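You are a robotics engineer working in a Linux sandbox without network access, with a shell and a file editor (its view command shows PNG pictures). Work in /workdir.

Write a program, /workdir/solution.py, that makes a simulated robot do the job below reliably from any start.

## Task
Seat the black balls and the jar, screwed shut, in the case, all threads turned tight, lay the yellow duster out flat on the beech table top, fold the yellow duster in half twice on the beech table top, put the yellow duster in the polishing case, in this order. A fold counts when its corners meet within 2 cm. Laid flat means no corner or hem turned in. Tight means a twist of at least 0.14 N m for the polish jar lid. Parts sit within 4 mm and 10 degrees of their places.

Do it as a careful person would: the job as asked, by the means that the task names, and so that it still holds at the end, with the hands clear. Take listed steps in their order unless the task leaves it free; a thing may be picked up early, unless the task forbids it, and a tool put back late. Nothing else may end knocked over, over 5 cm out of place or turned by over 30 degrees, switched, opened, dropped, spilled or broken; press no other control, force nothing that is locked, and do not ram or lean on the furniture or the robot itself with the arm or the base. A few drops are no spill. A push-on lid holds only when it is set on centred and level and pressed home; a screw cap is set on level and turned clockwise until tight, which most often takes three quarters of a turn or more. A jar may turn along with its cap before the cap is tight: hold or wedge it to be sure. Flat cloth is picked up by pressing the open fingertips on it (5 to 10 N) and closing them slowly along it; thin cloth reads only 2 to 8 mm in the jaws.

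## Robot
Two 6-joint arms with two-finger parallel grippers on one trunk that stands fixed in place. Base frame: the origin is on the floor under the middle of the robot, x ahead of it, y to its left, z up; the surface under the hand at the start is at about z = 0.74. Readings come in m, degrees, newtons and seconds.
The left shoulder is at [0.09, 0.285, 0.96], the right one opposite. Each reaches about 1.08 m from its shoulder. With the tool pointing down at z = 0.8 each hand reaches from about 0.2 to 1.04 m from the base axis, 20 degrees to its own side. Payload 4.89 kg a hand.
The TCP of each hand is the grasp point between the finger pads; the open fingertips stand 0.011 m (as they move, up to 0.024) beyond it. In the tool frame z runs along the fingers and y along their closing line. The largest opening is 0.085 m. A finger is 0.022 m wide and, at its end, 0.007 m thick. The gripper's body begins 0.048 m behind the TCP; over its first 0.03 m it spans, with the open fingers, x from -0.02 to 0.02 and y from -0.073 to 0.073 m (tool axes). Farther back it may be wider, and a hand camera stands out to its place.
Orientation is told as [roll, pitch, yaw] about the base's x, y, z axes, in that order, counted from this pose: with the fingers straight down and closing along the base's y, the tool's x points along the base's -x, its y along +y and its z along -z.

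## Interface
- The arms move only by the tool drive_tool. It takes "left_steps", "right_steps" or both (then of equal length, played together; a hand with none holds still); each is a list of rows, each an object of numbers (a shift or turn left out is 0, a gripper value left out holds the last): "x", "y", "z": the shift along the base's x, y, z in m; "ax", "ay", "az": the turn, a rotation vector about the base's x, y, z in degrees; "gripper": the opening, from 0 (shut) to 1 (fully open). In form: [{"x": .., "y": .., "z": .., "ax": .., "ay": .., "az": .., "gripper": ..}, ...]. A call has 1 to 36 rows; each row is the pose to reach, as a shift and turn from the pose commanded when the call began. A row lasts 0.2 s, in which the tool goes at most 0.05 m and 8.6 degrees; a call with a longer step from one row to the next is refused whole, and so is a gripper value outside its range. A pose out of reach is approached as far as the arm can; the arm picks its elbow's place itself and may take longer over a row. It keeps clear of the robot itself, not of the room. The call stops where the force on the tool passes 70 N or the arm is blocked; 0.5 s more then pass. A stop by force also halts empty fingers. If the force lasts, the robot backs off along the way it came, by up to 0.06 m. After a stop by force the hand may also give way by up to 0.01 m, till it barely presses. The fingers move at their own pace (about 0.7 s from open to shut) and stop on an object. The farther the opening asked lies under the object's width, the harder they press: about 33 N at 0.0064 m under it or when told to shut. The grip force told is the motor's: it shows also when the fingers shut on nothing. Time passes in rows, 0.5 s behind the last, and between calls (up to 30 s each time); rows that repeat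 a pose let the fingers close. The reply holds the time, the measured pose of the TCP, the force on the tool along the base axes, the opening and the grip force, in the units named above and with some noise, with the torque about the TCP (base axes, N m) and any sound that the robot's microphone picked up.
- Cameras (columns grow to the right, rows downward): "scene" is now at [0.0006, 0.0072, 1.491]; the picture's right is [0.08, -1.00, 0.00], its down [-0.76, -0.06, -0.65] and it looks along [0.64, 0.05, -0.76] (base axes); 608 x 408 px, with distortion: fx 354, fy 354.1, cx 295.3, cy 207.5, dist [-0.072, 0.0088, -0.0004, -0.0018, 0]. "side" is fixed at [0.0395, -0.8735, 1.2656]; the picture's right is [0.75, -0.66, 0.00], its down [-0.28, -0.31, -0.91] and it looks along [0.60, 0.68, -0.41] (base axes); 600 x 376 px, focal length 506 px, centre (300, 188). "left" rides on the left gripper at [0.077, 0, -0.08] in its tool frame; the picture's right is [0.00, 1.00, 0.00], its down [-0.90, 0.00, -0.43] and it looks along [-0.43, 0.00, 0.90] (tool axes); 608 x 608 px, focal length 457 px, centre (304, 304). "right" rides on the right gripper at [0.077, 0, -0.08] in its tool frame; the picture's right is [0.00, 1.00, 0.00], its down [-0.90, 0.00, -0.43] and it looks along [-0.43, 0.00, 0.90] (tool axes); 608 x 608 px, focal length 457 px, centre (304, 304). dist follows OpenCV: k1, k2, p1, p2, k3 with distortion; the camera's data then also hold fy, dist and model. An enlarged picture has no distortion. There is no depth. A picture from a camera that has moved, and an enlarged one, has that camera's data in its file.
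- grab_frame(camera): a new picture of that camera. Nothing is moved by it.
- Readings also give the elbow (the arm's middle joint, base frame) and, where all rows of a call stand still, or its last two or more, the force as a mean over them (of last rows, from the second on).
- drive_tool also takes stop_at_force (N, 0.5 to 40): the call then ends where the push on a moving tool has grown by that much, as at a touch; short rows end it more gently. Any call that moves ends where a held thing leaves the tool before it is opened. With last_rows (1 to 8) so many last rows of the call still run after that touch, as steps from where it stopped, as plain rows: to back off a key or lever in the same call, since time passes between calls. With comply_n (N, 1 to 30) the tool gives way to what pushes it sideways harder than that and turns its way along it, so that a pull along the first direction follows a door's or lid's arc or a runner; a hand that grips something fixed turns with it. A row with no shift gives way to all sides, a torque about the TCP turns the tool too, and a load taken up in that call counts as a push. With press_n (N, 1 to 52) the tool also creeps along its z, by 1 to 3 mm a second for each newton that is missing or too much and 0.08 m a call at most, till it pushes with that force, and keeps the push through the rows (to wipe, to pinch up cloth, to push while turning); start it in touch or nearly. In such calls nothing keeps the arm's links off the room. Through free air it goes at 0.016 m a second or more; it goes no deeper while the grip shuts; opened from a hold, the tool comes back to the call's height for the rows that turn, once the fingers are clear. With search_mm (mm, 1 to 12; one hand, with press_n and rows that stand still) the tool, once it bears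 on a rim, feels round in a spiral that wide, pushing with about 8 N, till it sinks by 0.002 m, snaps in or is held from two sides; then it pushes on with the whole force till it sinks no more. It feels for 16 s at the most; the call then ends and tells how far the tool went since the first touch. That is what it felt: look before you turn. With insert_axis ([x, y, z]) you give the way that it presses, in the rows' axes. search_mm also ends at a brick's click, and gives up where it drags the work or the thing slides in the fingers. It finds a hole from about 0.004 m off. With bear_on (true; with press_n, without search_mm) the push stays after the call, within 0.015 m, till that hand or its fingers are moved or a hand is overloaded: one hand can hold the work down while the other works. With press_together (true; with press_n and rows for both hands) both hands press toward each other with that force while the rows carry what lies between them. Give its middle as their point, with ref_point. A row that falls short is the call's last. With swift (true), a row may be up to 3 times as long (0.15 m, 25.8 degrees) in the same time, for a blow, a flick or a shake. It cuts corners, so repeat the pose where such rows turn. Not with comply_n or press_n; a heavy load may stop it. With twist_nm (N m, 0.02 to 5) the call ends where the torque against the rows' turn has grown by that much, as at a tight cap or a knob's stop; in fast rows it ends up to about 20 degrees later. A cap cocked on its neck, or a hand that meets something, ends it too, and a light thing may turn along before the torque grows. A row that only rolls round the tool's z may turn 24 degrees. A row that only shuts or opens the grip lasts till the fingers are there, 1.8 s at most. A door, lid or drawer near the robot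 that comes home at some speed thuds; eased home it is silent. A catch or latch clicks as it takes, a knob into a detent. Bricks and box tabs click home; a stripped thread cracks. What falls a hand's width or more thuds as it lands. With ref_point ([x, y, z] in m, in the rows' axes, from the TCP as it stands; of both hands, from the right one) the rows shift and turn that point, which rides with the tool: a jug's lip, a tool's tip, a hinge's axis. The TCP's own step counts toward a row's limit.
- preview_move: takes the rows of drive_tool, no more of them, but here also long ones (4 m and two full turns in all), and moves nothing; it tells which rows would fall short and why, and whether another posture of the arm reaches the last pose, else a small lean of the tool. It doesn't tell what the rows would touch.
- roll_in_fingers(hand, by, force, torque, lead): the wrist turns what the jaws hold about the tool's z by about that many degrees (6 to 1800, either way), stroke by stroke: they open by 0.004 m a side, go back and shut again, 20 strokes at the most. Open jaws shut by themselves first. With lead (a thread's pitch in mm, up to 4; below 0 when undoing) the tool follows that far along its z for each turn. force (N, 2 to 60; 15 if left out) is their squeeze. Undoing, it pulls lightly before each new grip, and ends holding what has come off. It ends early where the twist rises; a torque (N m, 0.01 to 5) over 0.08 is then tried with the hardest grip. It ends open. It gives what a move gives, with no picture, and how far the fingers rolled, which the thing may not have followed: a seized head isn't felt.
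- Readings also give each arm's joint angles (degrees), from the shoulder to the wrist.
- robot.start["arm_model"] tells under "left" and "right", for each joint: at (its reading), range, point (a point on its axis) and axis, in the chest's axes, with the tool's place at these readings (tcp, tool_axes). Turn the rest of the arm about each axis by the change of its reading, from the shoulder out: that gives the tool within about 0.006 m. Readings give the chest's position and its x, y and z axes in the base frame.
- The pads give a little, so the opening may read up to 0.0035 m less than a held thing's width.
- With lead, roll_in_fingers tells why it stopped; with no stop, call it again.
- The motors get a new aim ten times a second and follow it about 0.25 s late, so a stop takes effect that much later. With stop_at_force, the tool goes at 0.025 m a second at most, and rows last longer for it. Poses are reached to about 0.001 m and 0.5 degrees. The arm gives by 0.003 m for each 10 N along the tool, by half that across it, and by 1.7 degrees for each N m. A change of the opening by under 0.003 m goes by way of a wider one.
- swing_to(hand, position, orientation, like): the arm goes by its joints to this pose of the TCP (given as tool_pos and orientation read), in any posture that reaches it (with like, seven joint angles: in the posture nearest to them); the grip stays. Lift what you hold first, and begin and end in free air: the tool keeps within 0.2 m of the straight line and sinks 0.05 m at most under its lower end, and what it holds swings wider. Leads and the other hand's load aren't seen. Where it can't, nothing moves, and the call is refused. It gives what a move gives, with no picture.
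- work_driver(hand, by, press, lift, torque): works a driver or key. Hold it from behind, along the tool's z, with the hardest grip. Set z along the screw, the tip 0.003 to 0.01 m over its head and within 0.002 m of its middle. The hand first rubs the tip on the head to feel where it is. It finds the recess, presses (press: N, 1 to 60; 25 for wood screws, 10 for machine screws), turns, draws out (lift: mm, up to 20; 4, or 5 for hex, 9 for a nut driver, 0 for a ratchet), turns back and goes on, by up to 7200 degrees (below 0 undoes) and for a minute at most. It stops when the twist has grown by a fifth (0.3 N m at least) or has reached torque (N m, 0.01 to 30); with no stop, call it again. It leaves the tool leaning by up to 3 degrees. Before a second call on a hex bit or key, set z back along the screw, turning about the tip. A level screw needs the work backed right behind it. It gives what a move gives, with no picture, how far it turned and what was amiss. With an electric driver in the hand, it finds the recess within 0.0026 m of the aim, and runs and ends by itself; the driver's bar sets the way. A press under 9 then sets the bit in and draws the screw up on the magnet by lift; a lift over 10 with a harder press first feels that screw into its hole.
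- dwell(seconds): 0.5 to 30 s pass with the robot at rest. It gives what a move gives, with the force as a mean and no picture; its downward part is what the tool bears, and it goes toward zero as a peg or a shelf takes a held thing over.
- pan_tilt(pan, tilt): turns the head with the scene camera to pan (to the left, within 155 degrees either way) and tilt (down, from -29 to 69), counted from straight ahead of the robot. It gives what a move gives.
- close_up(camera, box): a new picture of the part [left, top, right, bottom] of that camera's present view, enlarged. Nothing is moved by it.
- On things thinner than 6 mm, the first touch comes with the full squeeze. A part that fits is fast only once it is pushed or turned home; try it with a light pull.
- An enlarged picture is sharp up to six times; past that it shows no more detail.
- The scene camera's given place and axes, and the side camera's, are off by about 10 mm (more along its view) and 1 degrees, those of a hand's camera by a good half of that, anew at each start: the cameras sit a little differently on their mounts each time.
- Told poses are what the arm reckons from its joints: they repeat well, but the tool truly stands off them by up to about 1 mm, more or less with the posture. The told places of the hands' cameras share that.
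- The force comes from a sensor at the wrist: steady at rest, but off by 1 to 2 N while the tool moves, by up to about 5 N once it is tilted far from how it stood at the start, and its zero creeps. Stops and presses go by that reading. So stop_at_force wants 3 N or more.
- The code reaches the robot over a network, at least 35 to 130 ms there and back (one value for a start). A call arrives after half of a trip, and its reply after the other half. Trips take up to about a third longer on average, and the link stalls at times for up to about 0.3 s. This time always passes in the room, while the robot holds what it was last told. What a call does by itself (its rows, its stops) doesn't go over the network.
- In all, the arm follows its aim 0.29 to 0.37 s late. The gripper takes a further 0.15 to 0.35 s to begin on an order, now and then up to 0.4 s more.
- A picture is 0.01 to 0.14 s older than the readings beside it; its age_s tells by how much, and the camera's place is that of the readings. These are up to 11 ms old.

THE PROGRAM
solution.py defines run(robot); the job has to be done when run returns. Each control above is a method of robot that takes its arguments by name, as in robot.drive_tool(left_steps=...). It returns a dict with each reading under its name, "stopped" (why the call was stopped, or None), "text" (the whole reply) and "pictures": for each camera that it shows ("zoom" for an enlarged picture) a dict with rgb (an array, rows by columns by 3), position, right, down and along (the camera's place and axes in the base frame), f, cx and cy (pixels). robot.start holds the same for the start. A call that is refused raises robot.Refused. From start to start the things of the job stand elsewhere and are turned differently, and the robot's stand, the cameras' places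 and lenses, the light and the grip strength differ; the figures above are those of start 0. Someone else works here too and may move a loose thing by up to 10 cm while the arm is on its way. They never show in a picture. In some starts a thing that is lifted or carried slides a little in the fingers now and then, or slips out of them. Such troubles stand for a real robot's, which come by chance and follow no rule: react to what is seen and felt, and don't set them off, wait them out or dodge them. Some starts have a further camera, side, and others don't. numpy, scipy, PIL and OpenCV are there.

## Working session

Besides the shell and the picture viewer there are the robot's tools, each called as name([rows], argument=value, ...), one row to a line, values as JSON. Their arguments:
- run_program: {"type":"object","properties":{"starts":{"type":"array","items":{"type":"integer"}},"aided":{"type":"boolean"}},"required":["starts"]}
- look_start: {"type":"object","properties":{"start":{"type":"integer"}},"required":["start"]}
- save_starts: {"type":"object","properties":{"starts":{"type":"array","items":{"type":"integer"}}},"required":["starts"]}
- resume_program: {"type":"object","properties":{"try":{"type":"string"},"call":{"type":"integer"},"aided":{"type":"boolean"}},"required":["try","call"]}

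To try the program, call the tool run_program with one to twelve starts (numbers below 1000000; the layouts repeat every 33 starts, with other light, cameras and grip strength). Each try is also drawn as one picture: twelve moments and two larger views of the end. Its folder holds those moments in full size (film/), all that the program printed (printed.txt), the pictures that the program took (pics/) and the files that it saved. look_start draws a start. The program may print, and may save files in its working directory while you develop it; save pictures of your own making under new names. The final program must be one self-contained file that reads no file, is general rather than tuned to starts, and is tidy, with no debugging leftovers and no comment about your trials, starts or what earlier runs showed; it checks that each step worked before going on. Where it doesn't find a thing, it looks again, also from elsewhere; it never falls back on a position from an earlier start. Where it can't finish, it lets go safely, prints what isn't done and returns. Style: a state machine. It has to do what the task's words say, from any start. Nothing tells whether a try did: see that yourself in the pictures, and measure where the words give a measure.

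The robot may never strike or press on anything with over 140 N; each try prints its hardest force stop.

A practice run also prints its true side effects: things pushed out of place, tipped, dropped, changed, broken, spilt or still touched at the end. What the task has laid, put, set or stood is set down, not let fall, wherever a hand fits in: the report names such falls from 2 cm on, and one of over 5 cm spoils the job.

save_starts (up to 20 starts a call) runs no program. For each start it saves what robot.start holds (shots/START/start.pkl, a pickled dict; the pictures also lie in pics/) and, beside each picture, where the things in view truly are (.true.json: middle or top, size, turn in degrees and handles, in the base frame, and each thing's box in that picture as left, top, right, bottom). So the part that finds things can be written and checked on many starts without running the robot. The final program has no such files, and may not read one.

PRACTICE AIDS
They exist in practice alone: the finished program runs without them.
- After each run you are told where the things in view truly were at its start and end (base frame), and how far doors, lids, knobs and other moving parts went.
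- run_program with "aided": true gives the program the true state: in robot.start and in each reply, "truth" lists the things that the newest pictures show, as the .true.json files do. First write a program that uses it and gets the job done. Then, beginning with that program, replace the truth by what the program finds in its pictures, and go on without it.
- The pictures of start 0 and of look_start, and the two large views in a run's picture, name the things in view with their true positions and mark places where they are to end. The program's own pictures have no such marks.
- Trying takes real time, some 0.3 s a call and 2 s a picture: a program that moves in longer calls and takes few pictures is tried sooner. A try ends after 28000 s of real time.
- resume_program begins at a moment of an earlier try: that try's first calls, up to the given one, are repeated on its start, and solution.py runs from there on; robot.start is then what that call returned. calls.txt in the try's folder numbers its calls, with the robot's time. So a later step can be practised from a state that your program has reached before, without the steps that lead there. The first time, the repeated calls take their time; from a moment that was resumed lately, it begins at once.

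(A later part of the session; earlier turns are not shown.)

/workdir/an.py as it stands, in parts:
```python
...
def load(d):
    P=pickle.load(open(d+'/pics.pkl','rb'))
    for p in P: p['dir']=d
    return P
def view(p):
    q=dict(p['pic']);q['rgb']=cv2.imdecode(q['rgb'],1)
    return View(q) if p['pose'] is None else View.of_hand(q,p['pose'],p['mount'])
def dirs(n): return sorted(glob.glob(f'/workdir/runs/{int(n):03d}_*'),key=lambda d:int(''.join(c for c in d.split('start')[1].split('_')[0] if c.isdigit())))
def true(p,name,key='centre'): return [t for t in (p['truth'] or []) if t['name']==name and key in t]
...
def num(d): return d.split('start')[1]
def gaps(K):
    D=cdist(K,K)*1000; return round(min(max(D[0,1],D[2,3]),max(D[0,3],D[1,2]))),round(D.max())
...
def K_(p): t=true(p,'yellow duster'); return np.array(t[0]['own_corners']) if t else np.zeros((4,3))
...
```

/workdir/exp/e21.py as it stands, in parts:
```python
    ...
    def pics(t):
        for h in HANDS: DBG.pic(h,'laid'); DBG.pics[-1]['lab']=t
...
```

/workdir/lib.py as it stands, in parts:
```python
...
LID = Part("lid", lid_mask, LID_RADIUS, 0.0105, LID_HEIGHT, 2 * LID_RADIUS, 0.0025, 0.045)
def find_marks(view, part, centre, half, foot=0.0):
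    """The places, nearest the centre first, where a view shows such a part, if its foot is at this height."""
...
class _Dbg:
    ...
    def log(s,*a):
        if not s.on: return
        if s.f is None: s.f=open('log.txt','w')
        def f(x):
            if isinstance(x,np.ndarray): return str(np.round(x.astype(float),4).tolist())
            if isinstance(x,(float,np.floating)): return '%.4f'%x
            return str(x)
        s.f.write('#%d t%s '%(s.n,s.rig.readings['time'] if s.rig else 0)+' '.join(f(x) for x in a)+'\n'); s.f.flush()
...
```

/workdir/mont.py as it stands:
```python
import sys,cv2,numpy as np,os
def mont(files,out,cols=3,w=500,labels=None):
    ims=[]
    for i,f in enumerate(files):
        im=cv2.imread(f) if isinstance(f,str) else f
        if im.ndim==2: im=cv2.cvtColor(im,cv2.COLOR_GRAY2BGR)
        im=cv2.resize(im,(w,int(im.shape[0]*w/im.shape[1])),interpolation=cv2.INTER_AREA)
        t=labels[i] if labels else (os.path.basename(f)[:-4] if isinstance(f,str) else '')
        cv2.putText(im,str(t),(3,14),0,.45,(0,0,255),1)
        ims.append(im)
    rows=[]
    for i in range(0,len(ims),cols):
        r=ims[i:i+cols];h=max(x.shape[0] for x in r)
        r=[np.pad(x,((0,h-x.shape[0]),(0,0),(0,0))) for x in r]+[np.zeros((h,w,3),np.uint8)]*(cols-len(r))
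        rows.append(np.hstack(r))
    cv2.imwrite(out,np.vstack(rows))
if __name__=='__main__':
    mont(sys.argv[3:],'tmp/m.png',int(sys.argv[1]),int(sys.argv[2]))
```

View /workdir/tmp/m2.png

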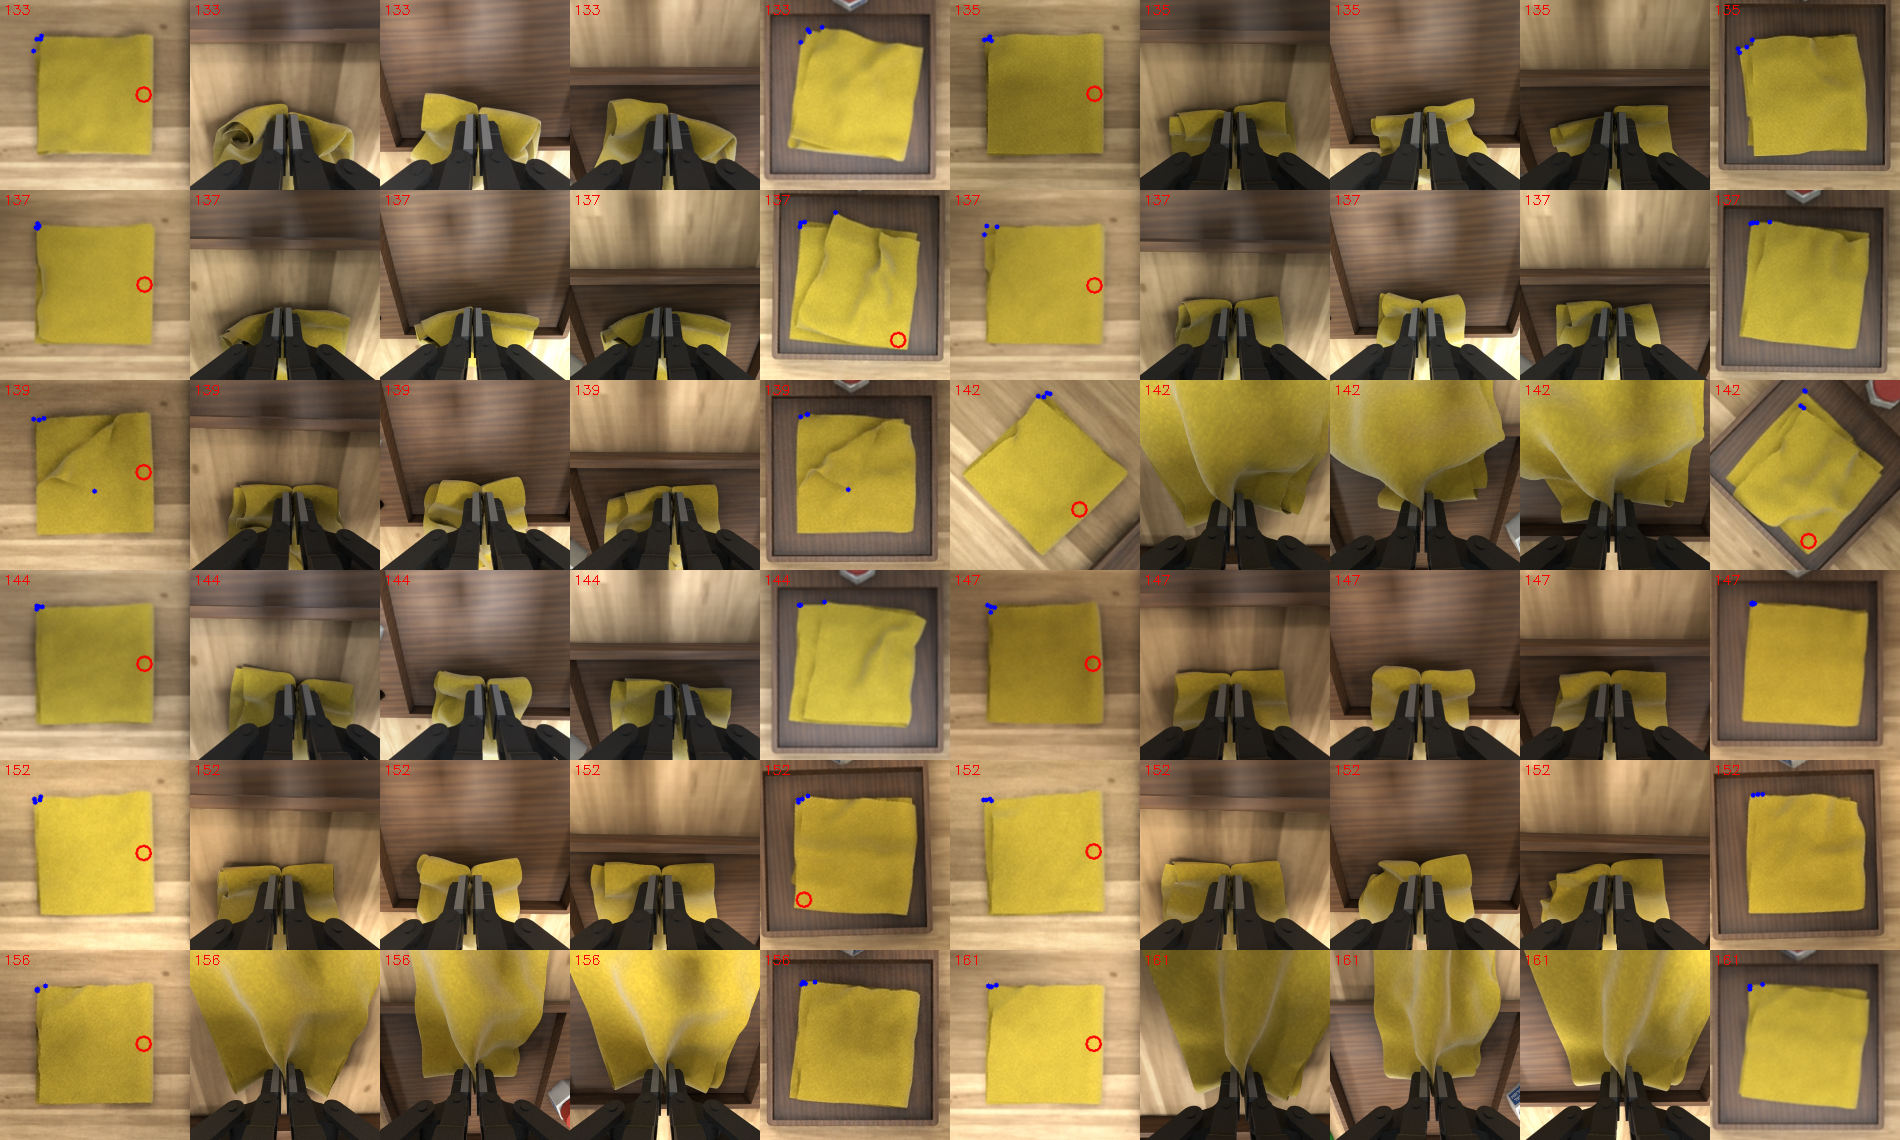

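```bash
cd /workdir; ls -la old old/*/ | head -60; ls exp; for d in old/src*; do echo "== $d"; sed -n '/def stow/,/^$/p' $d/*folder*.py 2>/dev/null| head -40; done | cut -c1-160 | head -120
```

```text
old:
total 24
drwxr-xr-x  6 agent agent 4096 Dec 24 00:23 .
drwxr-xr-x 10 agent agent 4096 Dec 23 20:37 ..
drwxr-xr-x  2 agent agent 4096 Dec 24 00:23 src_0100
drwxr-xr-x  2 agent agent 4096 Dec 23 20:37 src_022
drwxr-xr-x  2 agent agent 4096 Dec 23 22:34 src_2240
drwxr-xr-x  2 agent agent 4096 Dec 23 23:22 src_2330

old/src_0100/:
total 124
drwxr-xr-x 2 agent agent  4096 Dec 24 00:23 .
drwxr-xr-x 6 agent agent  4096 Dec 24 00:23 ..
-rw-r--r-- 1 agent agent 14190 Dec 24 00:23 a_core.py
-rw-r--r-- 1 agent agent  6142 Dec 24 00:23 b_view.py
-rw-r--r-- 1 agent agent  3402 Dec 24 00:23 c_find.py
-rw-r--r-- 1 agent agent  6207 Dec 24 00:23 d_parts.py
-rw-r--r-- 1 agent agent  5501 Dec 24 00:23 dbg.py
-rw-r--r-- 1 agent agent  5069 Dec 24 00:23 e_duster.py
-rw-r--r-- 1 agent agent  4271 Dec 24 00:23 f_bench.py
-rw-r--r-- 1 agent agent 14369 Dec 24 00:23 g_parts.py
-rw-r--r-- 1 agent agent 11964 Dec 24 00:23 h_fingers.py
-rw-r--r-- 1 agent agent 18527 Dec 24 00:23 i_folder.py
-rw-r--r-- 1 agent agent  5016 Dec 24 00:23 j_job.py

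old/src_022/:
total 100
drwxr-xr-x 2 agent agent  4096 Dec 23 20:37 .
drwxr-xr-x 6 agent agent  4096 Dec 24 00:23 ..
-rw-r--r-- 1 agent agent 13947 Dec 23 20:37 a_core.py
-rw-r--r-- 1 agent agent  6142 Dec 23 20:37 b_view.py
-rw-r--r-- 1 agent agent  3402 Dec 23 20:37 c_find.py
-rw-r--r-- 1 agent agent  6207 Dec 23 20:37 d_parts.py
-rw-r--r-- 1 agent agent  4633 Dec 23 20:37 dbg.py
-rw-r--r-- 1 agent agent  3906 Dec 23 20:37 e_duster.py
-rw-r--r-- 1 agent agent  4197 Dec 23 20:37 f_bench.py
-rw-r--r-- 1 agent agent 13406 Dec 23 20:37 g_parts.py
-rw-r--r-- 1 agent agent 20136 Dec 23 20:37 h_fold.py

old/src_2240/:
total 128
drwxr-xr-x 2 agent agent  4096 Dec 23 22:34 .
drwxr-xr-x 6 agent agent  4096 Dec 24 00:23 ..
-rw-r--r-- 1 agent agent 14076 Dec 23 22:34 a_core.py
-rw-r--r-- 1 agent agent  6142 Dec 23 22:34 b_view.py
-rw-r--r-- 1 agent agent  3402 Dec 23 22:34 c_find.py
-rw-r--r-- 1 agent agent  6207 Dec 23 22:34 d_parts.py
-rw-r--r-- 1 agent agent  4885 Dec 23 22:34 dbg.py
-rw-r--r-- 1 agent agent  4197 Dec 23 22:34 e_duster.py
-rw-r--r-- 1 agent agent  4306 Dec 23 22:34 f_bench.py
-rw-r--r-- 1 agent agent 13364 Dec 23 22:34 g_parts.py
-rw-r--r-- 1 agent agent 12568 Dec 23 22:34 h_fingers.py
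-rw-r--r-- 1 agent agent 16620 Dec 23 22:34 i_folder.py
-rw-r--r-- 1 agent agent  4178 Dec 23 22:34 j_job.py

old/src_2330/:
total 124
drwxr-xr-x 2 agent agent  4096 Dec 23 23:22 .
drwxr-xr-x 6 agent agent  4096 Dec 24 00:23 ..
-rw-r--r-- 1 agent agent 14190 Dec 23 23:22 a_core.py
base0.py
e1.py
e10.py
e11.py
e12.py
e13.py
e14.py
e15.py
e16.py
e17.py
e18.py
e19.py
e2.py
e20.py
e21.py
e22.py
e23.py
e24.py
e25.py
e3.py
e4.py
e5.py
e6.py
e7.py
e8.py
e9.py
full.py
== old/src_0100
    def stow(self, shape):
        """Slides the folded duster up to the case, pinches its spine and draws it low over the rim into the tray."""
        tray = Frame(self.bench.case.to_base(TRAY_AT), bearing(-self.away()))
        box, half = box_around(shape.outline, self.spines[1])
        point = max(midpoints(shape.corners()), key=box.axes[0].dot) - SPINE_DEPTH * box.axes[0]
        turn, end = wrap(tray.angle - box.angle), half[0] - SPINE_DEPTH
        open_side = -0.012 * np.sign(heading(self.spines[0]) @ box.axes[1])
        ready, inside = Frame(tray.to_base([-0.23, open_side]), tray.angle), self.room_by_case(shape.centre) < 0.04
        way = [] if inside else [(-0.05, open_side, 0.043)]
        way += [(end - 0.02, open_side, 0.028), (end, open_side, 0.015), (end, -open_side, 0.015)]
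        stops = [stop(point + 0.01 * box.axes[0], 0.043)] + [stop(tray.to_base(at), rise, turn) for *at, rise in way]
        move = self.fingers.plan([Hold(point, box.angle + 90, 0.0, stops)])
        if not inside and (move is None or abs(turn) > 10 or distance(box.origin, ready.origin) > 0.02):
            self.slide(box, ready)
            return
        DBG.note(op="stow", picks=[point])  #DBG
        self.fingers.pinch(move, SPINE_WIDTH, 0.01)
        DBG.pic(next(iter(move.routes)), "laid")  #DBG
        self.fingers.carry(move, last=7, pace=0.015)
        DBG.pic(next(iter(move.routes)), "laid")  #DBG
        self.fingers.carry(move, first=7, last=-4, pace=0.015)
        DBG.pic(next(iter(move.routes)), "laid")  #DBG
        self.laid(tray.origin, move, [spine + turn for spine in self.spines])
        self.fingers.unpinch(move, SPINE_WIDTH)
== old/src_022
== old/src_2240
    def stow(self, shape):
        """Slides the folded duster up to the case, scoops its spine up and draws it low over the rim into the tray."""
        tray, away = self.bench.case.to_base(TRAY_AT), self.away()
        box, half = box_around(shape.outline, self.spine)
        edge, inward = max(midpoints(shape.corners()), key=box.axes[0].dot), -box.axes[0]
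        ready, end = Frame(tray + 0.275 * away, bearing(-away)), tray - (half[0] - 0.015) * away
        turn = wrap(ready.angle - box.angle)
        stops = [stop(edge + 0.02 * inward, 0.009, 0, EDGE_LEAN * inward), stop(edge, 0.055, 0, EDGE_LEAN * inward)]
        stops += [stop(point, height, turn, EDGE_LEAN * away) for point, height in (
            (tray + 0.12 * away, 0.055), (tray + 0.05 * away, 0.055), (end + 0.02 * away, 0.03), (end, 0.015))]
        move = self.fingers.edge_plan(above([edge - 0.016 * inward, edge + P["scoop"] * inward], 0.0052), stops)
        if move is None or abs(turn) > 8 or distance(box.origin, ready.origin) > 0.015:
            self.slide(box, ready)
            return
        DBG.note(op="stow", picks=[edge])  #DBG
        self.fingers.arch(edge, inward, P["arch"])
        self.fingers.scoop(move)
        self.fingers.carry(move, pace=0.015)
        self.place = tray
        self.fingers.brush_off(move.routes, tray, 0.022, 0.015)
== old/src_2330
    def stow(self, shape):
        """Slides the folded duster up to the case, pinches its spine and draws it low over the rim into the tray."""
        tray, away = self.bench.case.to_base(TRAY_AT), self.away()
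        box, half = box_around(shape.outline, self.spine)
        ready, inside = Frame(tray + 0.23 * away, bearing(-away)), self.room_by_case(shape.centre) < 0.04
        point, turn = max(midpoints(shape.corners()), key=box.axes[0].dot) - P["sd"] * box.axes[0], wrap(ready.angle - box.angle)
        end = tray - (half[0] - P["sd"]) * away
        stops = [stop(point + 0.01 * box.axes[0], P["sh"])] + [stop(tray + 0.05 * away, P["sh"], turn)] * (not inside)
        stops += [stop(end + 0.02 * away, 0.028, turn), stop(end, 0.015, turn)]
        move = self.fingers.plan([Hold(point, box.angle + 90, 0.0, stops)])
        if not inside and (move is None or abs(turn) > 10 or distance(box.origin, ready.origin) > 0.02):
            self.slide(box, ready)
            return
        DBG.note(op="stow", picks=[point])  #DBG
        self.fingers.pinch(move, P["sw"], 0.01)
        self.fingers.carry(move, last=7, pace=0.015)
        self.fingers.carry(move, first=7, pace=0.015)
        self.place = tray
        self.fingers.unpinch(dict.fromkeys(move.routes, np.zeros(2)), P["sw"] + 0.012)
```

View /workdir/tmp/m.png

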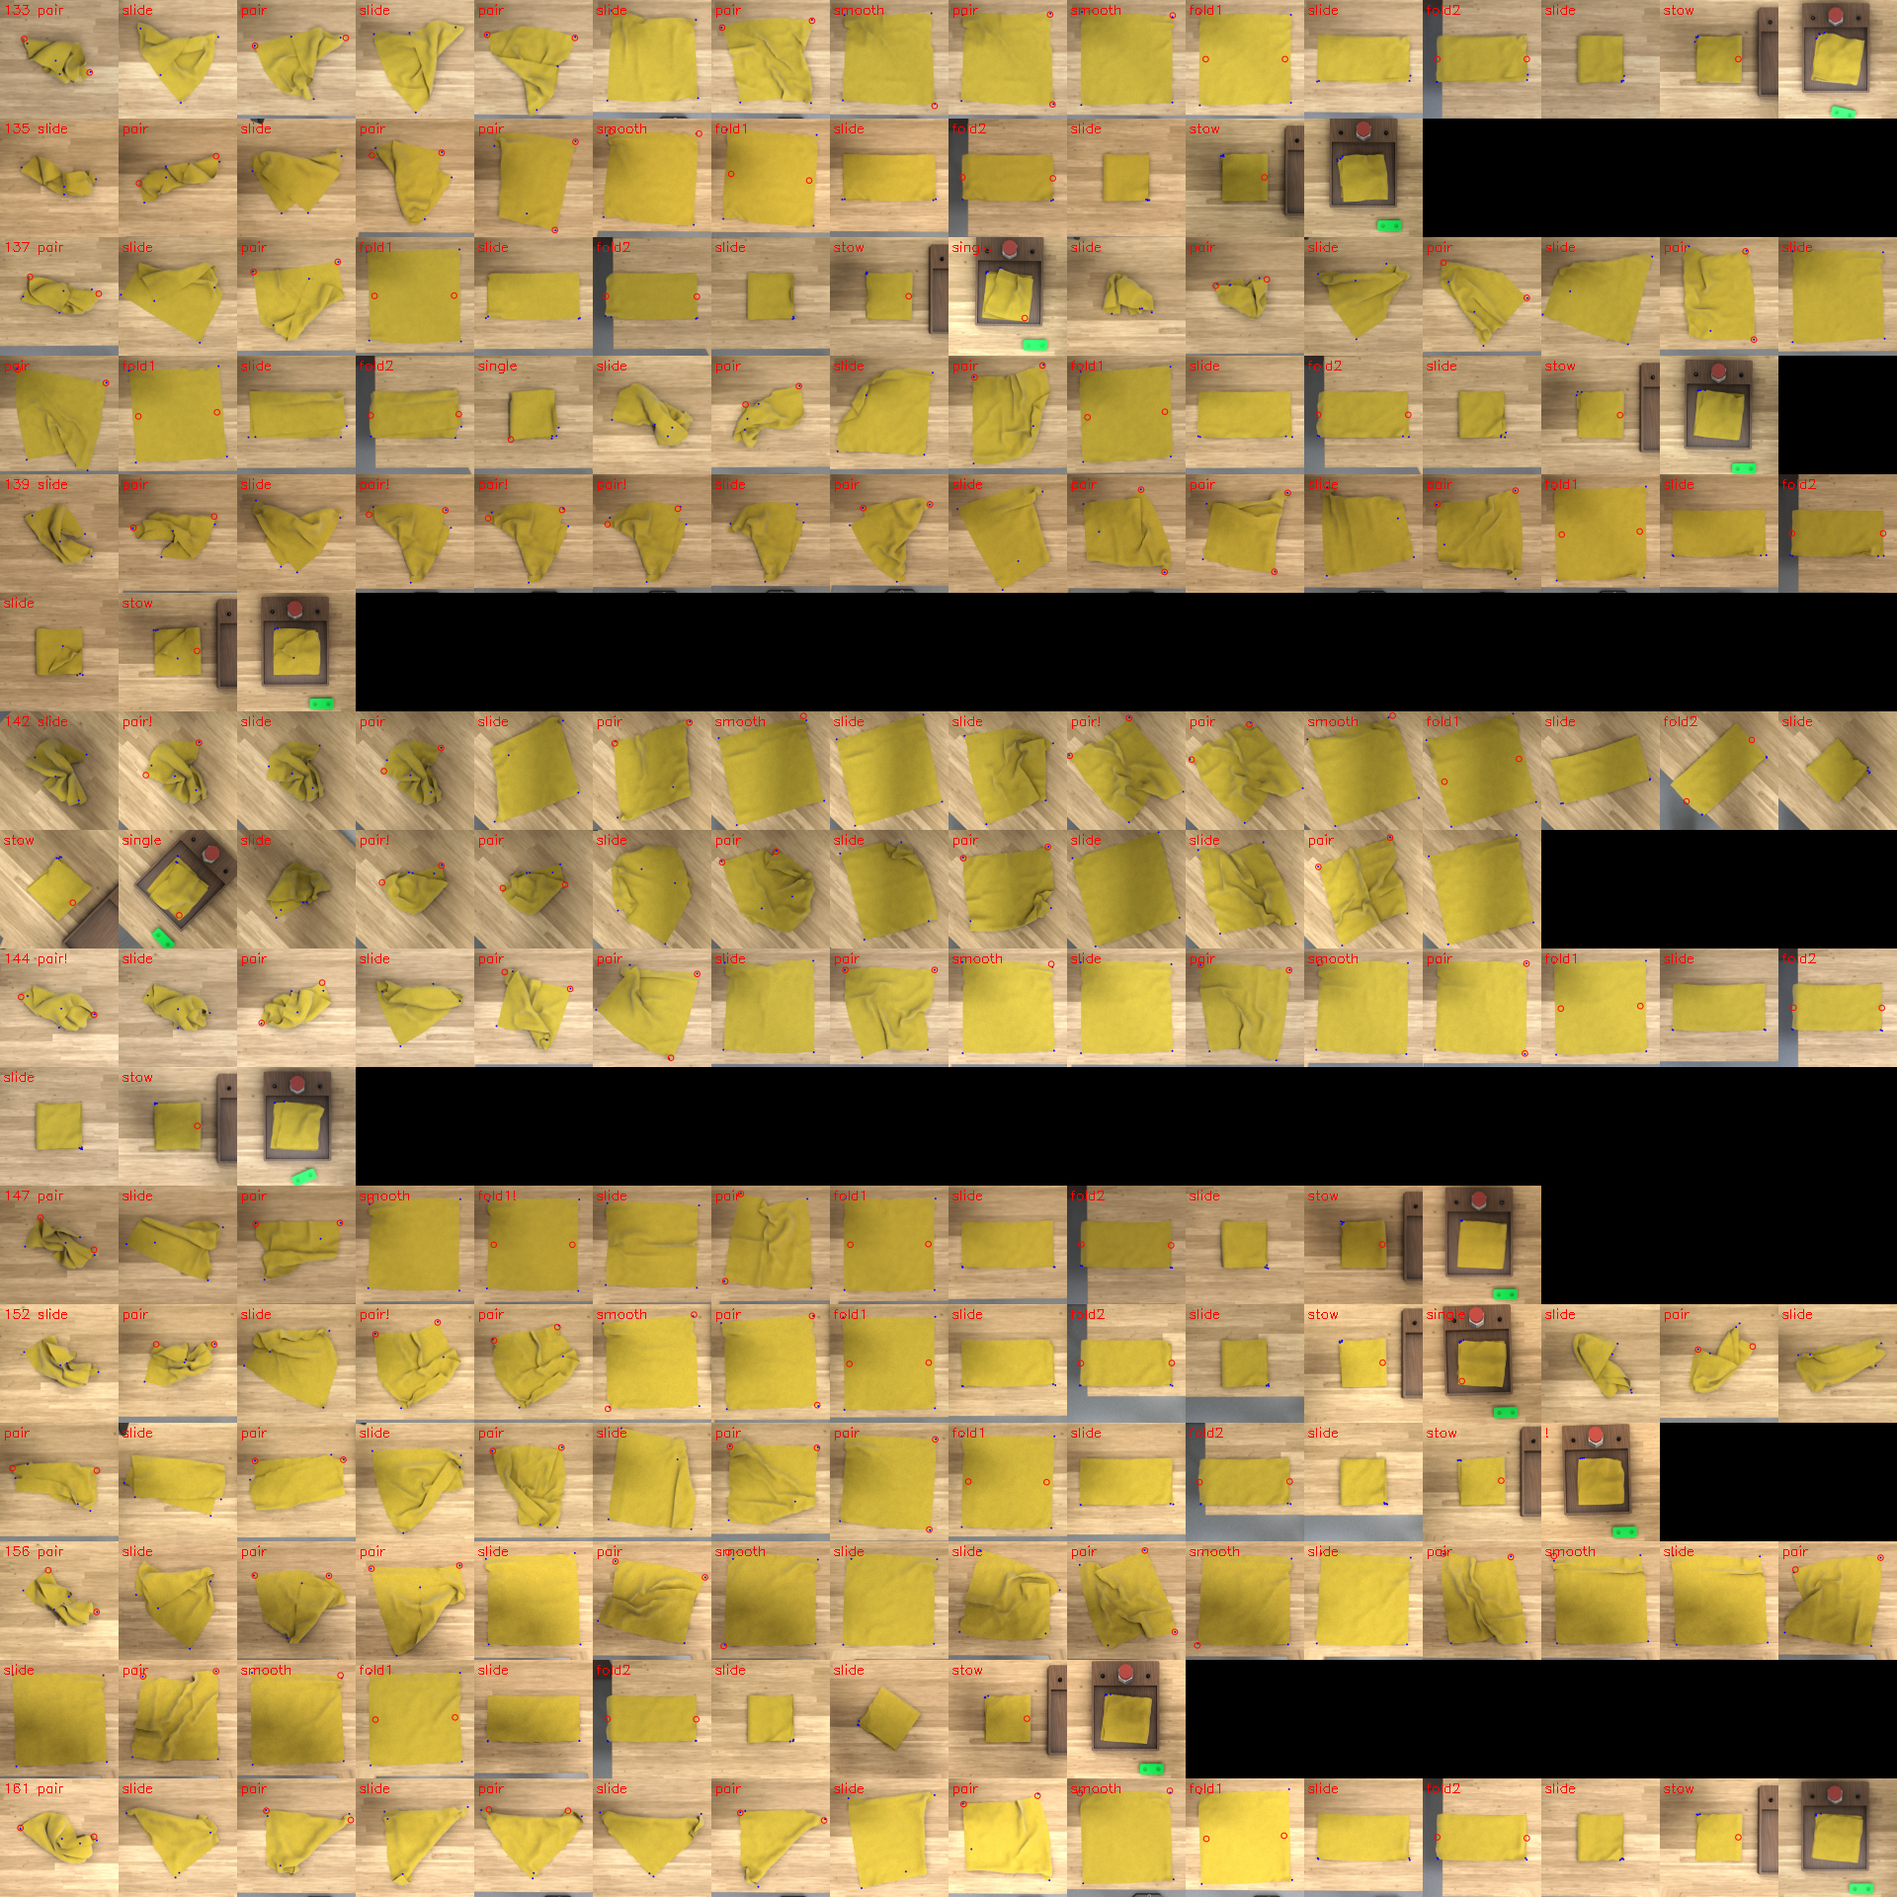

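```bash
cd /workdir; sed -n '/def stow/,$p' old/src_022/h_fold.py | head -60; for n in 18 22 30; do python3 - <<E
from an import *
for d in dirs($n):
    if not os.path.exists(d+'/pics.pkl'): continue
    P=[p for p in load(d) if p['tag']=='duster']
    for a,b in zip(P,P[1:]):
        if 'stow' in a.get('op',''): print($n,num(d),a['n'],a.get('variant'),gaps(K_(a))[1],gaps(K_(b))[1],a.get('widths'),a.get('setback'))
E
done; ls runs | awk -F_ '{print $1}' | uniq -c | awk '$1>3{printf "%s ", $2}'
```

```text
30 46 289 None 22 36 [[0.0027], [0.0023]] None
30 53 367 None 20 19 [[0.0036], [0.0036]] None
30 56 348 None 31 28 [[0.0044], [0.0044]] None
004 005 006 007 008 009 018 022 030 043 044 
```

```bash
cd /workdir; cat > tmp/x.py <<'E'
from an import *
ims=[];lab=[]
for s,sel in((163,lambda P:[p for p in P if p['tag']=='case'][6:8]+[p for p in P if p['tag']=='hover lid'][1:2]),(152,lambda P:[p for p in P if p['tag']=='case' and p['n']>600][:3]),(150,lambda P:[p for p in P if 'jar' in p['tag']][:3]+[p for p in P if p['tag']=='' and p['n']>90][1:4])):
    d=f'runs/044_start{s}'; P=load(d)
    for p in sel(P):
        v=view(p); ims.append(v.rgb[...,::-1].copy()); lab.append(f"{s} {p['n']} {p['tag']}")
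        if p['tag']=='case':
            t=true(p,'polish jar lid')[0]['centre']; print(s,p['n'],t,find_marks(v,LID,np.array(t[:2]),.04,LID.seated),[l for l in open(d+'/log.txt') if l.startswith('#%d '%p['n']) and ' case ' in l], v.position)
mont(ims,'tmp/m.png',6,320,lab)
E
python3 - < tmp/x.py; grep -n "setback" -B7 -A6 runs/044_start150/log.txt | head -16 | cut -c1-250; grep -n "STATE CHECK" -A22 runs/044_start152/log.txt | grep -v "drive_tool\|dwell" | cut -c1-200
```

```text
163 110 [0.775, -0.343, 0.746] [] ['#110 t169.1 case [0.9128, -0.184] 0.0947 0.6926\n'] [ 0.87268459 -0.19814948  0.9779697 ]
163 188 [1.006, -0.185, 0.788] [array([ 1.00072928, -0.18432016])] ['#188 t329.6 case [0.913, -0.184] 0.1260 0.6908\n'] [ 0.87265873 -0.2013776   0.9765937 ]
152 607 [0.956, -0.185, 0.788] [array([ 0.9532626 , -0.18463226])] ['#607 t1409.0 case [0.8642, -0.1874] 1.6439 0.6546\n'] [ 0.85726506 -0.19242227  0.9761361 ]
152 610 [0.956, -0.185, 0.788] [array([ 0.9532946 , -0.18471373])] ['#610 t1411.8 case [0.8642, -0.1874] 1.6175 0.6533\n'] [ 0.85726506 -0.19242227  0.9761361 ]
152 658 [0.956, -0.185, 0.788] [array([ 0.95354372, -0.1844889 ])] ['#658 t1494.4 case [0.8645, -0.1873] 1.6469 0.6561\n'] [ 0.85663945 -0.18740123  0.97587492]
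108-#87 t133.3   . grab_frame {'camera': 'right'} pic 27
109-#87 t133.3 hover [0.603, -0.2588, 0.0]
110-#88 t134.7   . drive_tool {'right_steps': 2} r [0.6029, -0.259, 0.8113] [-24.9, 0.1, 0.2] w 0.0584 g 0.0000 F [-0.7, -0.1, 0.1] Tz 0.0100 
111-#89 t137.1   . drive_tool {'right_steps': 8, 'stop_at_force': 5} r [0.6026, -0.2588, 0.7812] [-24.9, -0.0, 0.2] w 0.0584 g 0.1000 F [-0.2, -0.2, 0.5] Tz 0.0300 
112-#90 t140.0   . drive_tool {'right_steps': 4} r [0.6026, -0.2588, 0.7813] [-24.9, 0.1, -0.4] w 0.0419 g 43.5000 F [-0.4, 0.0, -0.2] Tz 0.0000 
113-#91 t140.0   . grab_frame {'camera': 'right'} pic 28
114-#92 t143.3   . drive_tool {'right_steps': 24} r [0.7309, -0.2692, 0.8092] [-14.7, -0.2, 0.1] w 0.0000 g 31.9000 F [-1.2, 0.4, 0.2] Tz -0.0100 stopped in row 13 (right hand): the held thing left the tool; the commanded pose is now the measured one
115:#92 t143.3 NOTE setback stopped in row 13 (right hand): the held thing left the tool; the commanded pose is now the measured one
116-#93 t144.7   . drive_tool {'right_steps': 3} r [0.73, -0.2694, 0.81] [-14.9, -0.4, 0.1] w 0.0158 g 0.0000 F [-0.3, -0.1, -0.3] Tz -0.0100 
117-#94 t145.9   . drive_tool {'right_steps': 2} r [0.7296, -0.2695, 0.8398] [-14.9, -0.4, 0.1] w 0.0158 g 0.0000 F [-0.5, -0.2, -0.2] Tz -0.0200 
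118-#94 t145.9 STATE JAR
119-#95 t147.9   . drive_tool {'left_steps': 6, 'right_steps': 6} l [0.5206, 0.5557, 1.0401] [32.4, -0.1, -0.3] w 0.0848 g 0.0000 F [-0.3, 0.0, 0.7] Tz 0.0000 r [0.8967, -0.2844, 0.9095] [0.2, 0.0, -0.1] w 0.0851 g 0.0000 F [-0.9, -0.3, -0.1] Tz 0.01
120-#96 t149.1   . dwell {'seconds': 0.5} 
121-#97 t149.1   . grab_frame {'camera': 'right'} pic 29
--
159-#133 t212.8   . grab_frame {'camera': 'left'} pic 41
862:#604 t1405.2 STATE CHECK
865-#607 t1409.0   . grab_frame {'camera': 'right'} pic 84
866-#607 t1409.0 case [0.8642, -0.1874] 1.6439 0.6546
867-#607 t1409.0 STATE JAR
870-#610 t1411.8   . grab_frame {'camera': 'right'} pic 85
871-#610 t1411.8 case [0.8642, -0.1874] 1.6175 0.6533
874-#613 t1416.0   . grab_frame {'camera': 'right'} pic 86
877-#616 t1418.9   . grab_frame {'camera': 'right'} pic 87
880-#619 t1423.8   . grab_frame {'camera': 'left'} pic 88
883-#622 t1427.7   . grab_frame {'camera': 'left'} pic 89
```

View /workdir/tmp/m.png

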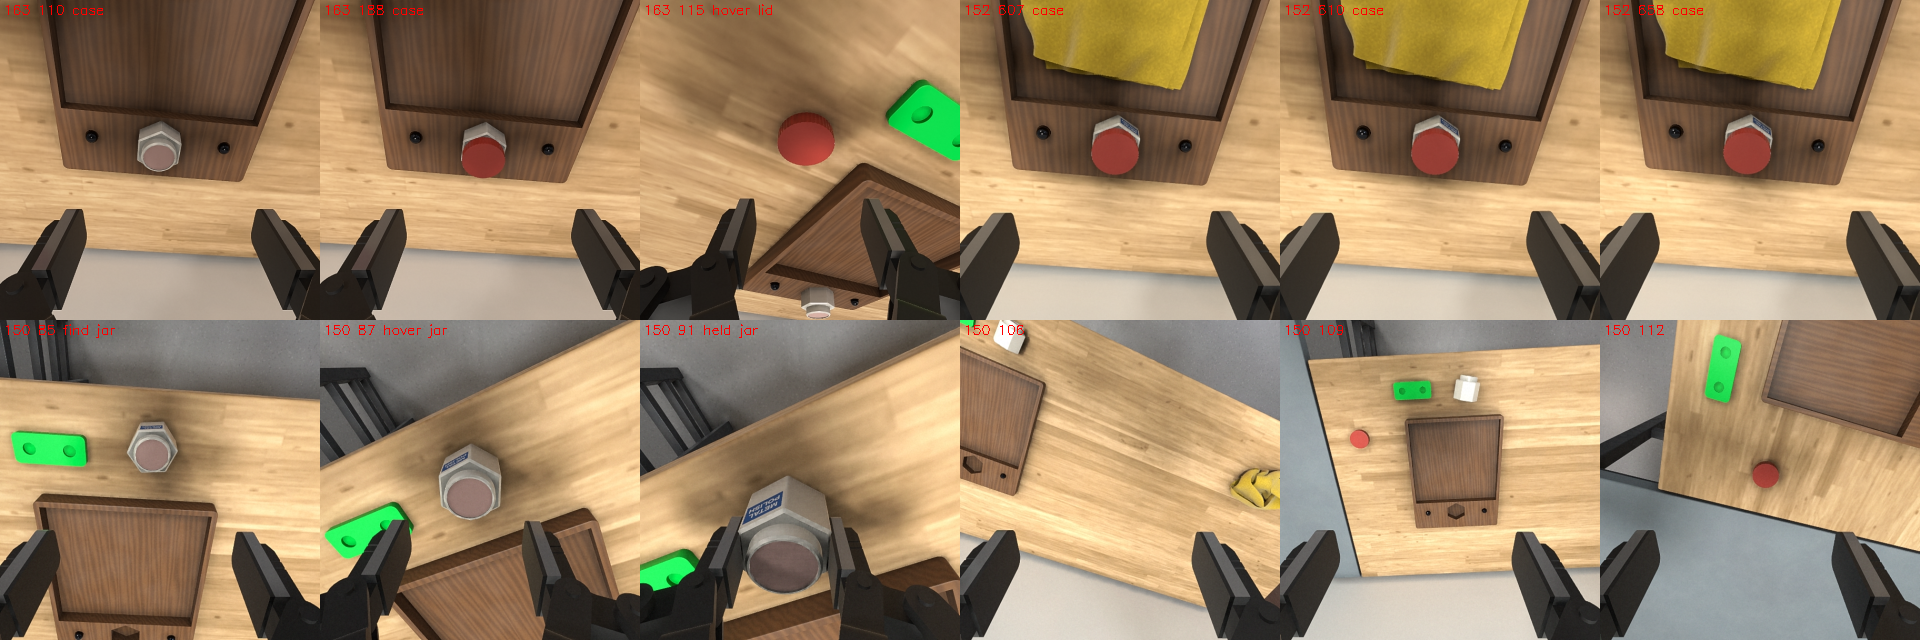

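```bash
cd /workdir; for i in 15 16 17 18 19 20 21 22 25; do echo "--- e$i"; cut -c1-220 exp/e$i.py; done | head -120; for d in runs/01[0-79]* runs/02[013-9]* runs/03[1-9]* runs/04[012]*; do python3 - <<E
import re,numpy as np
from scipy.spatial.distance import pdist
try:
    L=open('$d/log.txt').read().split('\n'); o=[]
    for l in L:
        if ' TRUE seen' in l: o.append(str(round(1000*pdist(eval(re.search(r'\[\[.*?\]\]',l).group(0))).max())))
        m=re.search(r'NOTE op (\w+)',l)
        if m: o.append(m.group(1))
        m=re.search(r'NOTE widths (\S+)$',l)
        if m: o.append('w'+m.group(1)[4:])
    print('$d',' '.join(o))
except Exception as e: pass
E
done
```

```text
--- e15
def run(robot):
    rig,b,f=RESTORE(robot,SNAP); F=f.fingers
    def quad(sh): C=sh.corners(); return np.roll(C,-np.argmin(C.sum(1)),0)
    def K(): rig.view('left'); return np.array(DBG.truth('yellow duster')[0]['own_corners'])
    try:
        for force,w,at in ((3,.05,.3),(20,.05,.7),(9,.05,.5),(1.5,.05,.4),(5,.08,.6),(35,.05,.35),(9,.08,.45),(20,.08,.65)):
            c=quad(f.see()); way=unit(c[0]+c[3]-c[1]-c[2])
            a,d=c[0]+(c[1]-c[0])*at,c[3]+(c[2]-c[3])*at; u=unit(d-a)
            m=F.plan([Hold(x,bearing(way),0,[stop(x,.02)]) for x in (a+0.017*u,d-0.017*u)])
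            F.land(m,w,force); K0=K(); F.rub({h:np.zeros(2) for h in HANDS},(w,0),force); K1=K(); DBG.pics[-1]['tag']='pinched'
            rig.follow({h:[raised(rig.pose(h),0.007)] for h in HANDS},pace=0.002); ws=[rig.width(h) for h in HANDS]
            F.press(HANDS,force); F.rub({h:np.zeros(2) for h in HANDS},(0.004,w+.003),force); K2=K()
            DBG.log('NOTE',force,w,ws,'in',(K1-K0)[:,0]*1000,'back',(K2-K0)[:,0]*1000); F.withdraw(HANDS)
    finally: DBG.save()
--- e16
def run(robot):
    rig,b,f=RESTORE(robot,SNAP); F=f.fingers; H='right'; arm=rig.arms[H]
    def quad(sh): C=sh.corners(); return np.roll(C,-np.argmin(C.sum(1)),0)
    def pic(): rig.view(H); DBG.pics[-1]['tag']='pinched'; DBG.cloth('')
    def side(t): rig.call('grab_frame',camera='scene'); DBG.pics[-1]['tag']='side '+t
    def arch(e,way):
        p=e+0.015*way; m=F.plan([Hold(p,bearing(way)+90,0,[stop(p,.02)])]); F.land(m,.08,3); F.rub({h:np.zeros(2) for h in m.routes},(.08,.04),3); F.withdraw(m.routes)
    def low(p,h,w,yaw,lean): return pose_with(np.array([0,np.sign(heading(yaw+90)@lean)*-(w/2+.007),tip_length(w)]),above(p,h),yaw,lean)
    def scoop(e,way,T=48):
        yaw=arm.azimuth(e)+wrap(bearing(way)+90-arm.azimuth(e),180); W=.05
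        a=low(e-.025*way,.002,W,yaw,T*way); F.hover({H:a},W); rig.move(H,raised(a,.01),pace=.025); rig.touch(H,.02); dz=rig.pose(H)[2]-a[2]+.002; DBG.log('NOTE dz',dz)
        rig.move(H,low(e-.025*way,dz+.001,W,yaw,T*way)); pic(); q=e+.016*way
        rig.move(H,low(q,dz+.001,W,yaw,T*way),pace=.008); pic(); o=rig.pose(H); ws=np.r_[np.linspace(W,0,8),0,0]
        rig.call('drive_tool',right_steps=[rig.row(o,low(q,dz+.002,w,yaw,T*way),w) for w in ws]); pic(); DBG.log('NOTE w',rig.width(H))
        return place_of(TIP,rig.pose(H))[:2],yaw
    try:
        c=quad(f.see()); e,g=(c[0]+c[3])/2,(c[1]+c[2])/2; way=unit(g-e); arch(e,way); f.see()
        q,yaw=scoop(e,way); end=g-0.022*way; L=distance(q,end)
        R=[arm.leaning(TIP,above(q+(end-q)*a,0.009+h*L),yaw,t*way) for a,h,t in divided([(0,0,48),(0.04,0.12,40),(0.2,0.28,25),(0.5,0.38,0),(0.8,0.28,-15),(0.99,0.11,-20),(1,0,-20)])]
        rig.move(H,*R[:13],pace=.02); side('mid'); rig.move(H,*R[13:],pace=.02); side('laid'); pic(); F.brush_off([H],q)
        c=quad(f.see()); tray=b.case.to_base(TRAY_AT); w=-b.case.axes[1]; f.spine=bearing(-way)
        f.slide(Frame(c.mean(0),bearing(c[0]+c[3]-c[1]-c[2])),Frame(tray-0.27*w,bearing(w)))
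        c=quad(f.see()); e=(c[0]+c[1])/2; arch(e,-w); f.see(); q,yaw=scoop(e,-w); end=tray+.058*w
        R=[pose_with(TIP,above(p,h),yaw,-48*w) for p,h in ((q+.01*w,.055),(tray-.05*w,.055),(end-.02*w,.03),(end,.015))]
        rig.move(H,*R[:2],pace=.015); side('rim'); rig.move(H,*R[2:],pace=.015); pic()
        rig.follow({H:[raised(rig.pose(H),0.005)]*3},width=0.016); rig.move(H,shifted(rig.pose(H),np.r_[0.022*w,0.015]),pace=0.008); F.withdraw([H])
        f.place=tray; f.see()
    finally: DBG.save()
--- e17
def run(robot):
    rig,b,f=RESTORE(robot,SNAP); F=f.fingers
    def K(h='left'): rig.view(h); return np.array(DBG.truth('yellow duster')[0]['own_corners'])
    try:
        sh=f.see(); K0=np.array(DBG.truth('yellow duster')[0]['own_corners'])
        for i,todo in enumerate((((.012,4,1),(.012,4,20),(.03,4,1),(.03,25,1),(.045,25,1),'rub'),('rub',(.012,25,1),(.03,25,20)),((.02,25,1),'rub'))):
            c=K0[i,:2]; u=unit(sh.centre-c); m=F.plan([Hold(c,bearing(u),0,[stop(c,.02)])]); (h,R),=m.routes.items(); a=R[0]; F.hover({h:a},0.0)
            for t in todo:
                d,force,sec=(.06,15,1) if t=='rub' else t
                for off in (-25,0,25) if t=='rub' else (0,):
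                    rig.move(h,raised(shifted(a,d*u),.03),raised(shifted(a,d*u),.012)); F.press([h],force); o=rig.pose(h)
                    if t=='rub': rig.follow({h:[shifted(o,-.055*heading(bearing(u)+off))]},width=0,pace=.006,press_n=force) if 0 else F.rub({h:-.03*u},(0,.06),force)
                    for _ in range(sec//6): rig.call('drive_tool',**{h+'_steps':[{'z':0.0}]*30},press_n=force)
                    rig.move(h,raised(rig.pose(h),.04)); rig.grip([h],0); break
                DBG.log('NOTE',i,t,K(h)[i])
            F.withdraw([h])
        f.see()
    finally: DBG.save()
--- e18
def run(robot):
    rig,b,f=RESTORE(robot,SNAP); job=Job(robot); job.rig,job.bench,job.folder,job.packer=rig,b,f,Packer(b); job.first=State.FOLD_ONCE
    def hook(j,s):
        if s is State.SPREAD: raise SystemExit
    DBG.hook=hook
    try: job.shape=f.see(); job.run()
    except SystemExit: pass
    finally: DBG.save()
--- e19
PINCH_FORCE=4
def trial(f,edge,way,span,force,inset=0.014):
    F,rig=f.fingers,f.rig
    p=edge+inset*way; m=F.plan([Hold(p,bearing(way)+90,0,[stop(p,.02)])]); F.begin(m,(.08,span),force)
    if span<.02: rig.grip(m.routes,.025)
    F.withdraw(m.routes)
    q=edge+.023*way; m=F.scoop_plan(edge,way,[stop(q,.009,0,48*way),stop(q+.025*way,.06,0,40*way)]); (H,R),=m.routes.items()
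    F.hover({H:R[0]},.05); rig.move(H,raised(R[0],.012)); DBG.pic(H,'laid'); DBG.pics[-1]['lab']=f'{span} {force}'
    try: F.scoop(m)
    except Setback: pass
    F.carry(m); DBG.pic(H,'laid'); DBG.pics[-1]['lab']=f"{rig.width(H)} {rig.readings[H+'_grip_force']}"; DBG.pics[-1]['edge']=(edge,way)
    rig.move(H,R[2],pace=.015); F.brush_off([H],edge+.1*way,.022,.015)
    m=F.plan([Hold(p,bearing(way)+90,0,[stop(p,.02)])]); F.begin(m,(.05,.08),3); F.withdraw(m.routes)
def run(robot):
    rig,b,f=RESTORE(robot,SNAP)
    try:
        f.fold_once(f.see())
        for span,force in ((.04,3),(.02,3),(.005,3)):
            sh=f.see(); M=sorted(sh.middles(),key=lambda m:m[1]); w=unit(M[3]-M[0])
            trial(f,M[0],w,span,force); trial(f,M[3],-w,span,force)
        f.see()
    finally: DBG.save()
--- e20
PINCH_FORCE=8
def run(robot):
    rig,b,f=RESTORE(robot,SNAP); F=f.fingers
    try:
        sh=f.see(); H='right'; p=np.array([.703,-.036])
        T=lambda: np.array(rig.readings[H+'_ft_torque'])
        for tilt in (0,-1,1,-.4,.4):
            a=pose_with(TIP,above(p,0),90,(tilt,0))
            if tilt==0: F.hover({H:a},.05)
            rig.move(H,raised(a,.004)); t0=T(); rig.touch(H,.01); o=[]
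            for N in (4,8):
                rig.call('drive_tool',right_steps=[{'z':0}]*6,press_n=N); o+=[rig.force(H)[2],T()-t0]
            DBG.log('NOTE tilt',tilt,rig.pose(H)[4],*o); rig.follow({H:[raised(rig.pose(H),.005)]})
        F.withdraw([H])
        f.fold_once(sh); sh=f.see(); H='left'; arm=rig.arms[H]
        M=sorted(sh.middles(),key=lambda m:m[1]); L=distance(M[0],M[3]); w=unit(M[3]-M[0]); out=b.table.axes[1]; way=-out
        brink=b.table.to_base([-.13,b.half[1]]); OV=.028
        f.slide(Frame(M[3]-.09*w,bearing(w)),Frame(brink+(OV-.09)*out,bearing(out))); f.place=brink-.12*out
        sh=f.see(); M=sorted(sh.middles(),key=lambda m:m[1]); DBG.log('NOTE L',L,distance(M[0],M[3]),M[3]-brink)
        yaw=wrap(bearing(way)+90,180); lean=58*way; W=.04; e=M[3]+way*((brink-M[3])@way)
        pad=lambda wd: np.array([0,-np.sign(heading(yaw+90)@way)*wd/2,tip_length(wd)])
        at=lambda o,h,wd=W: pose_with(pad(wd),above(e+o*out,h),yaw,lean)
        F.hover({H:at(.05,-.012)},W); rig.move(H,at(.05,-.012),pace=.02); DBG.pic(H,'laid')
        rig.move(H,at(.008,-.012),at(.005,0),pace=.008); DBG.pic(H,'laid'); o=rig.pose(H)
runs/010_start9 412
runs/011_start9 412
runs/012_start9 412
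runs/013_start9 412
runs/014_start9 412 414 414 414 409
runs/015_start9 412 300 25 166
runs/016_start9 412 317 66
runs/017_start9 412 410 389 383 382
runs/019_start78 295 296
runs/020_start78 295 26 77
runs/021_start78 295 25 24 25
runs/023_start78 295 291 256 262 260 259 240 252
runs/024_start78 295 294 16 slide 16 17 10
runs/025_start78 405
runs/026_start78 405 fold1 294 fold2 172
runs/027_start78 405 fold1 308 307 303 292
runs/028_start78 405 fold1 303 slide 305 32
runs/029_start78 405 295
runs/031_start78 405 416
runs/032_start78 405 419
runs/033_start78 405 412
runs/034_start78 405 slide 361 pair 407 fold1
runs/035_start78 405 pair 405 fold1 305 slide 300 fold2 27 slide 30 stow 29
runs/036_start78 405 pair 418 fold1 299 slide 293 fold2 17 slide 16 stow 28
runs/037_start78 16 stow 33
runs/038_start78 16 stow w17 8 slide 26 slide
runs/039_start78 16 w20 w20 18
runs/040_start78 16 w20 w20 35
runs/041_start78 16 stow w17 w17 16
runs/042_start78 16 stow w67 w67 15
```

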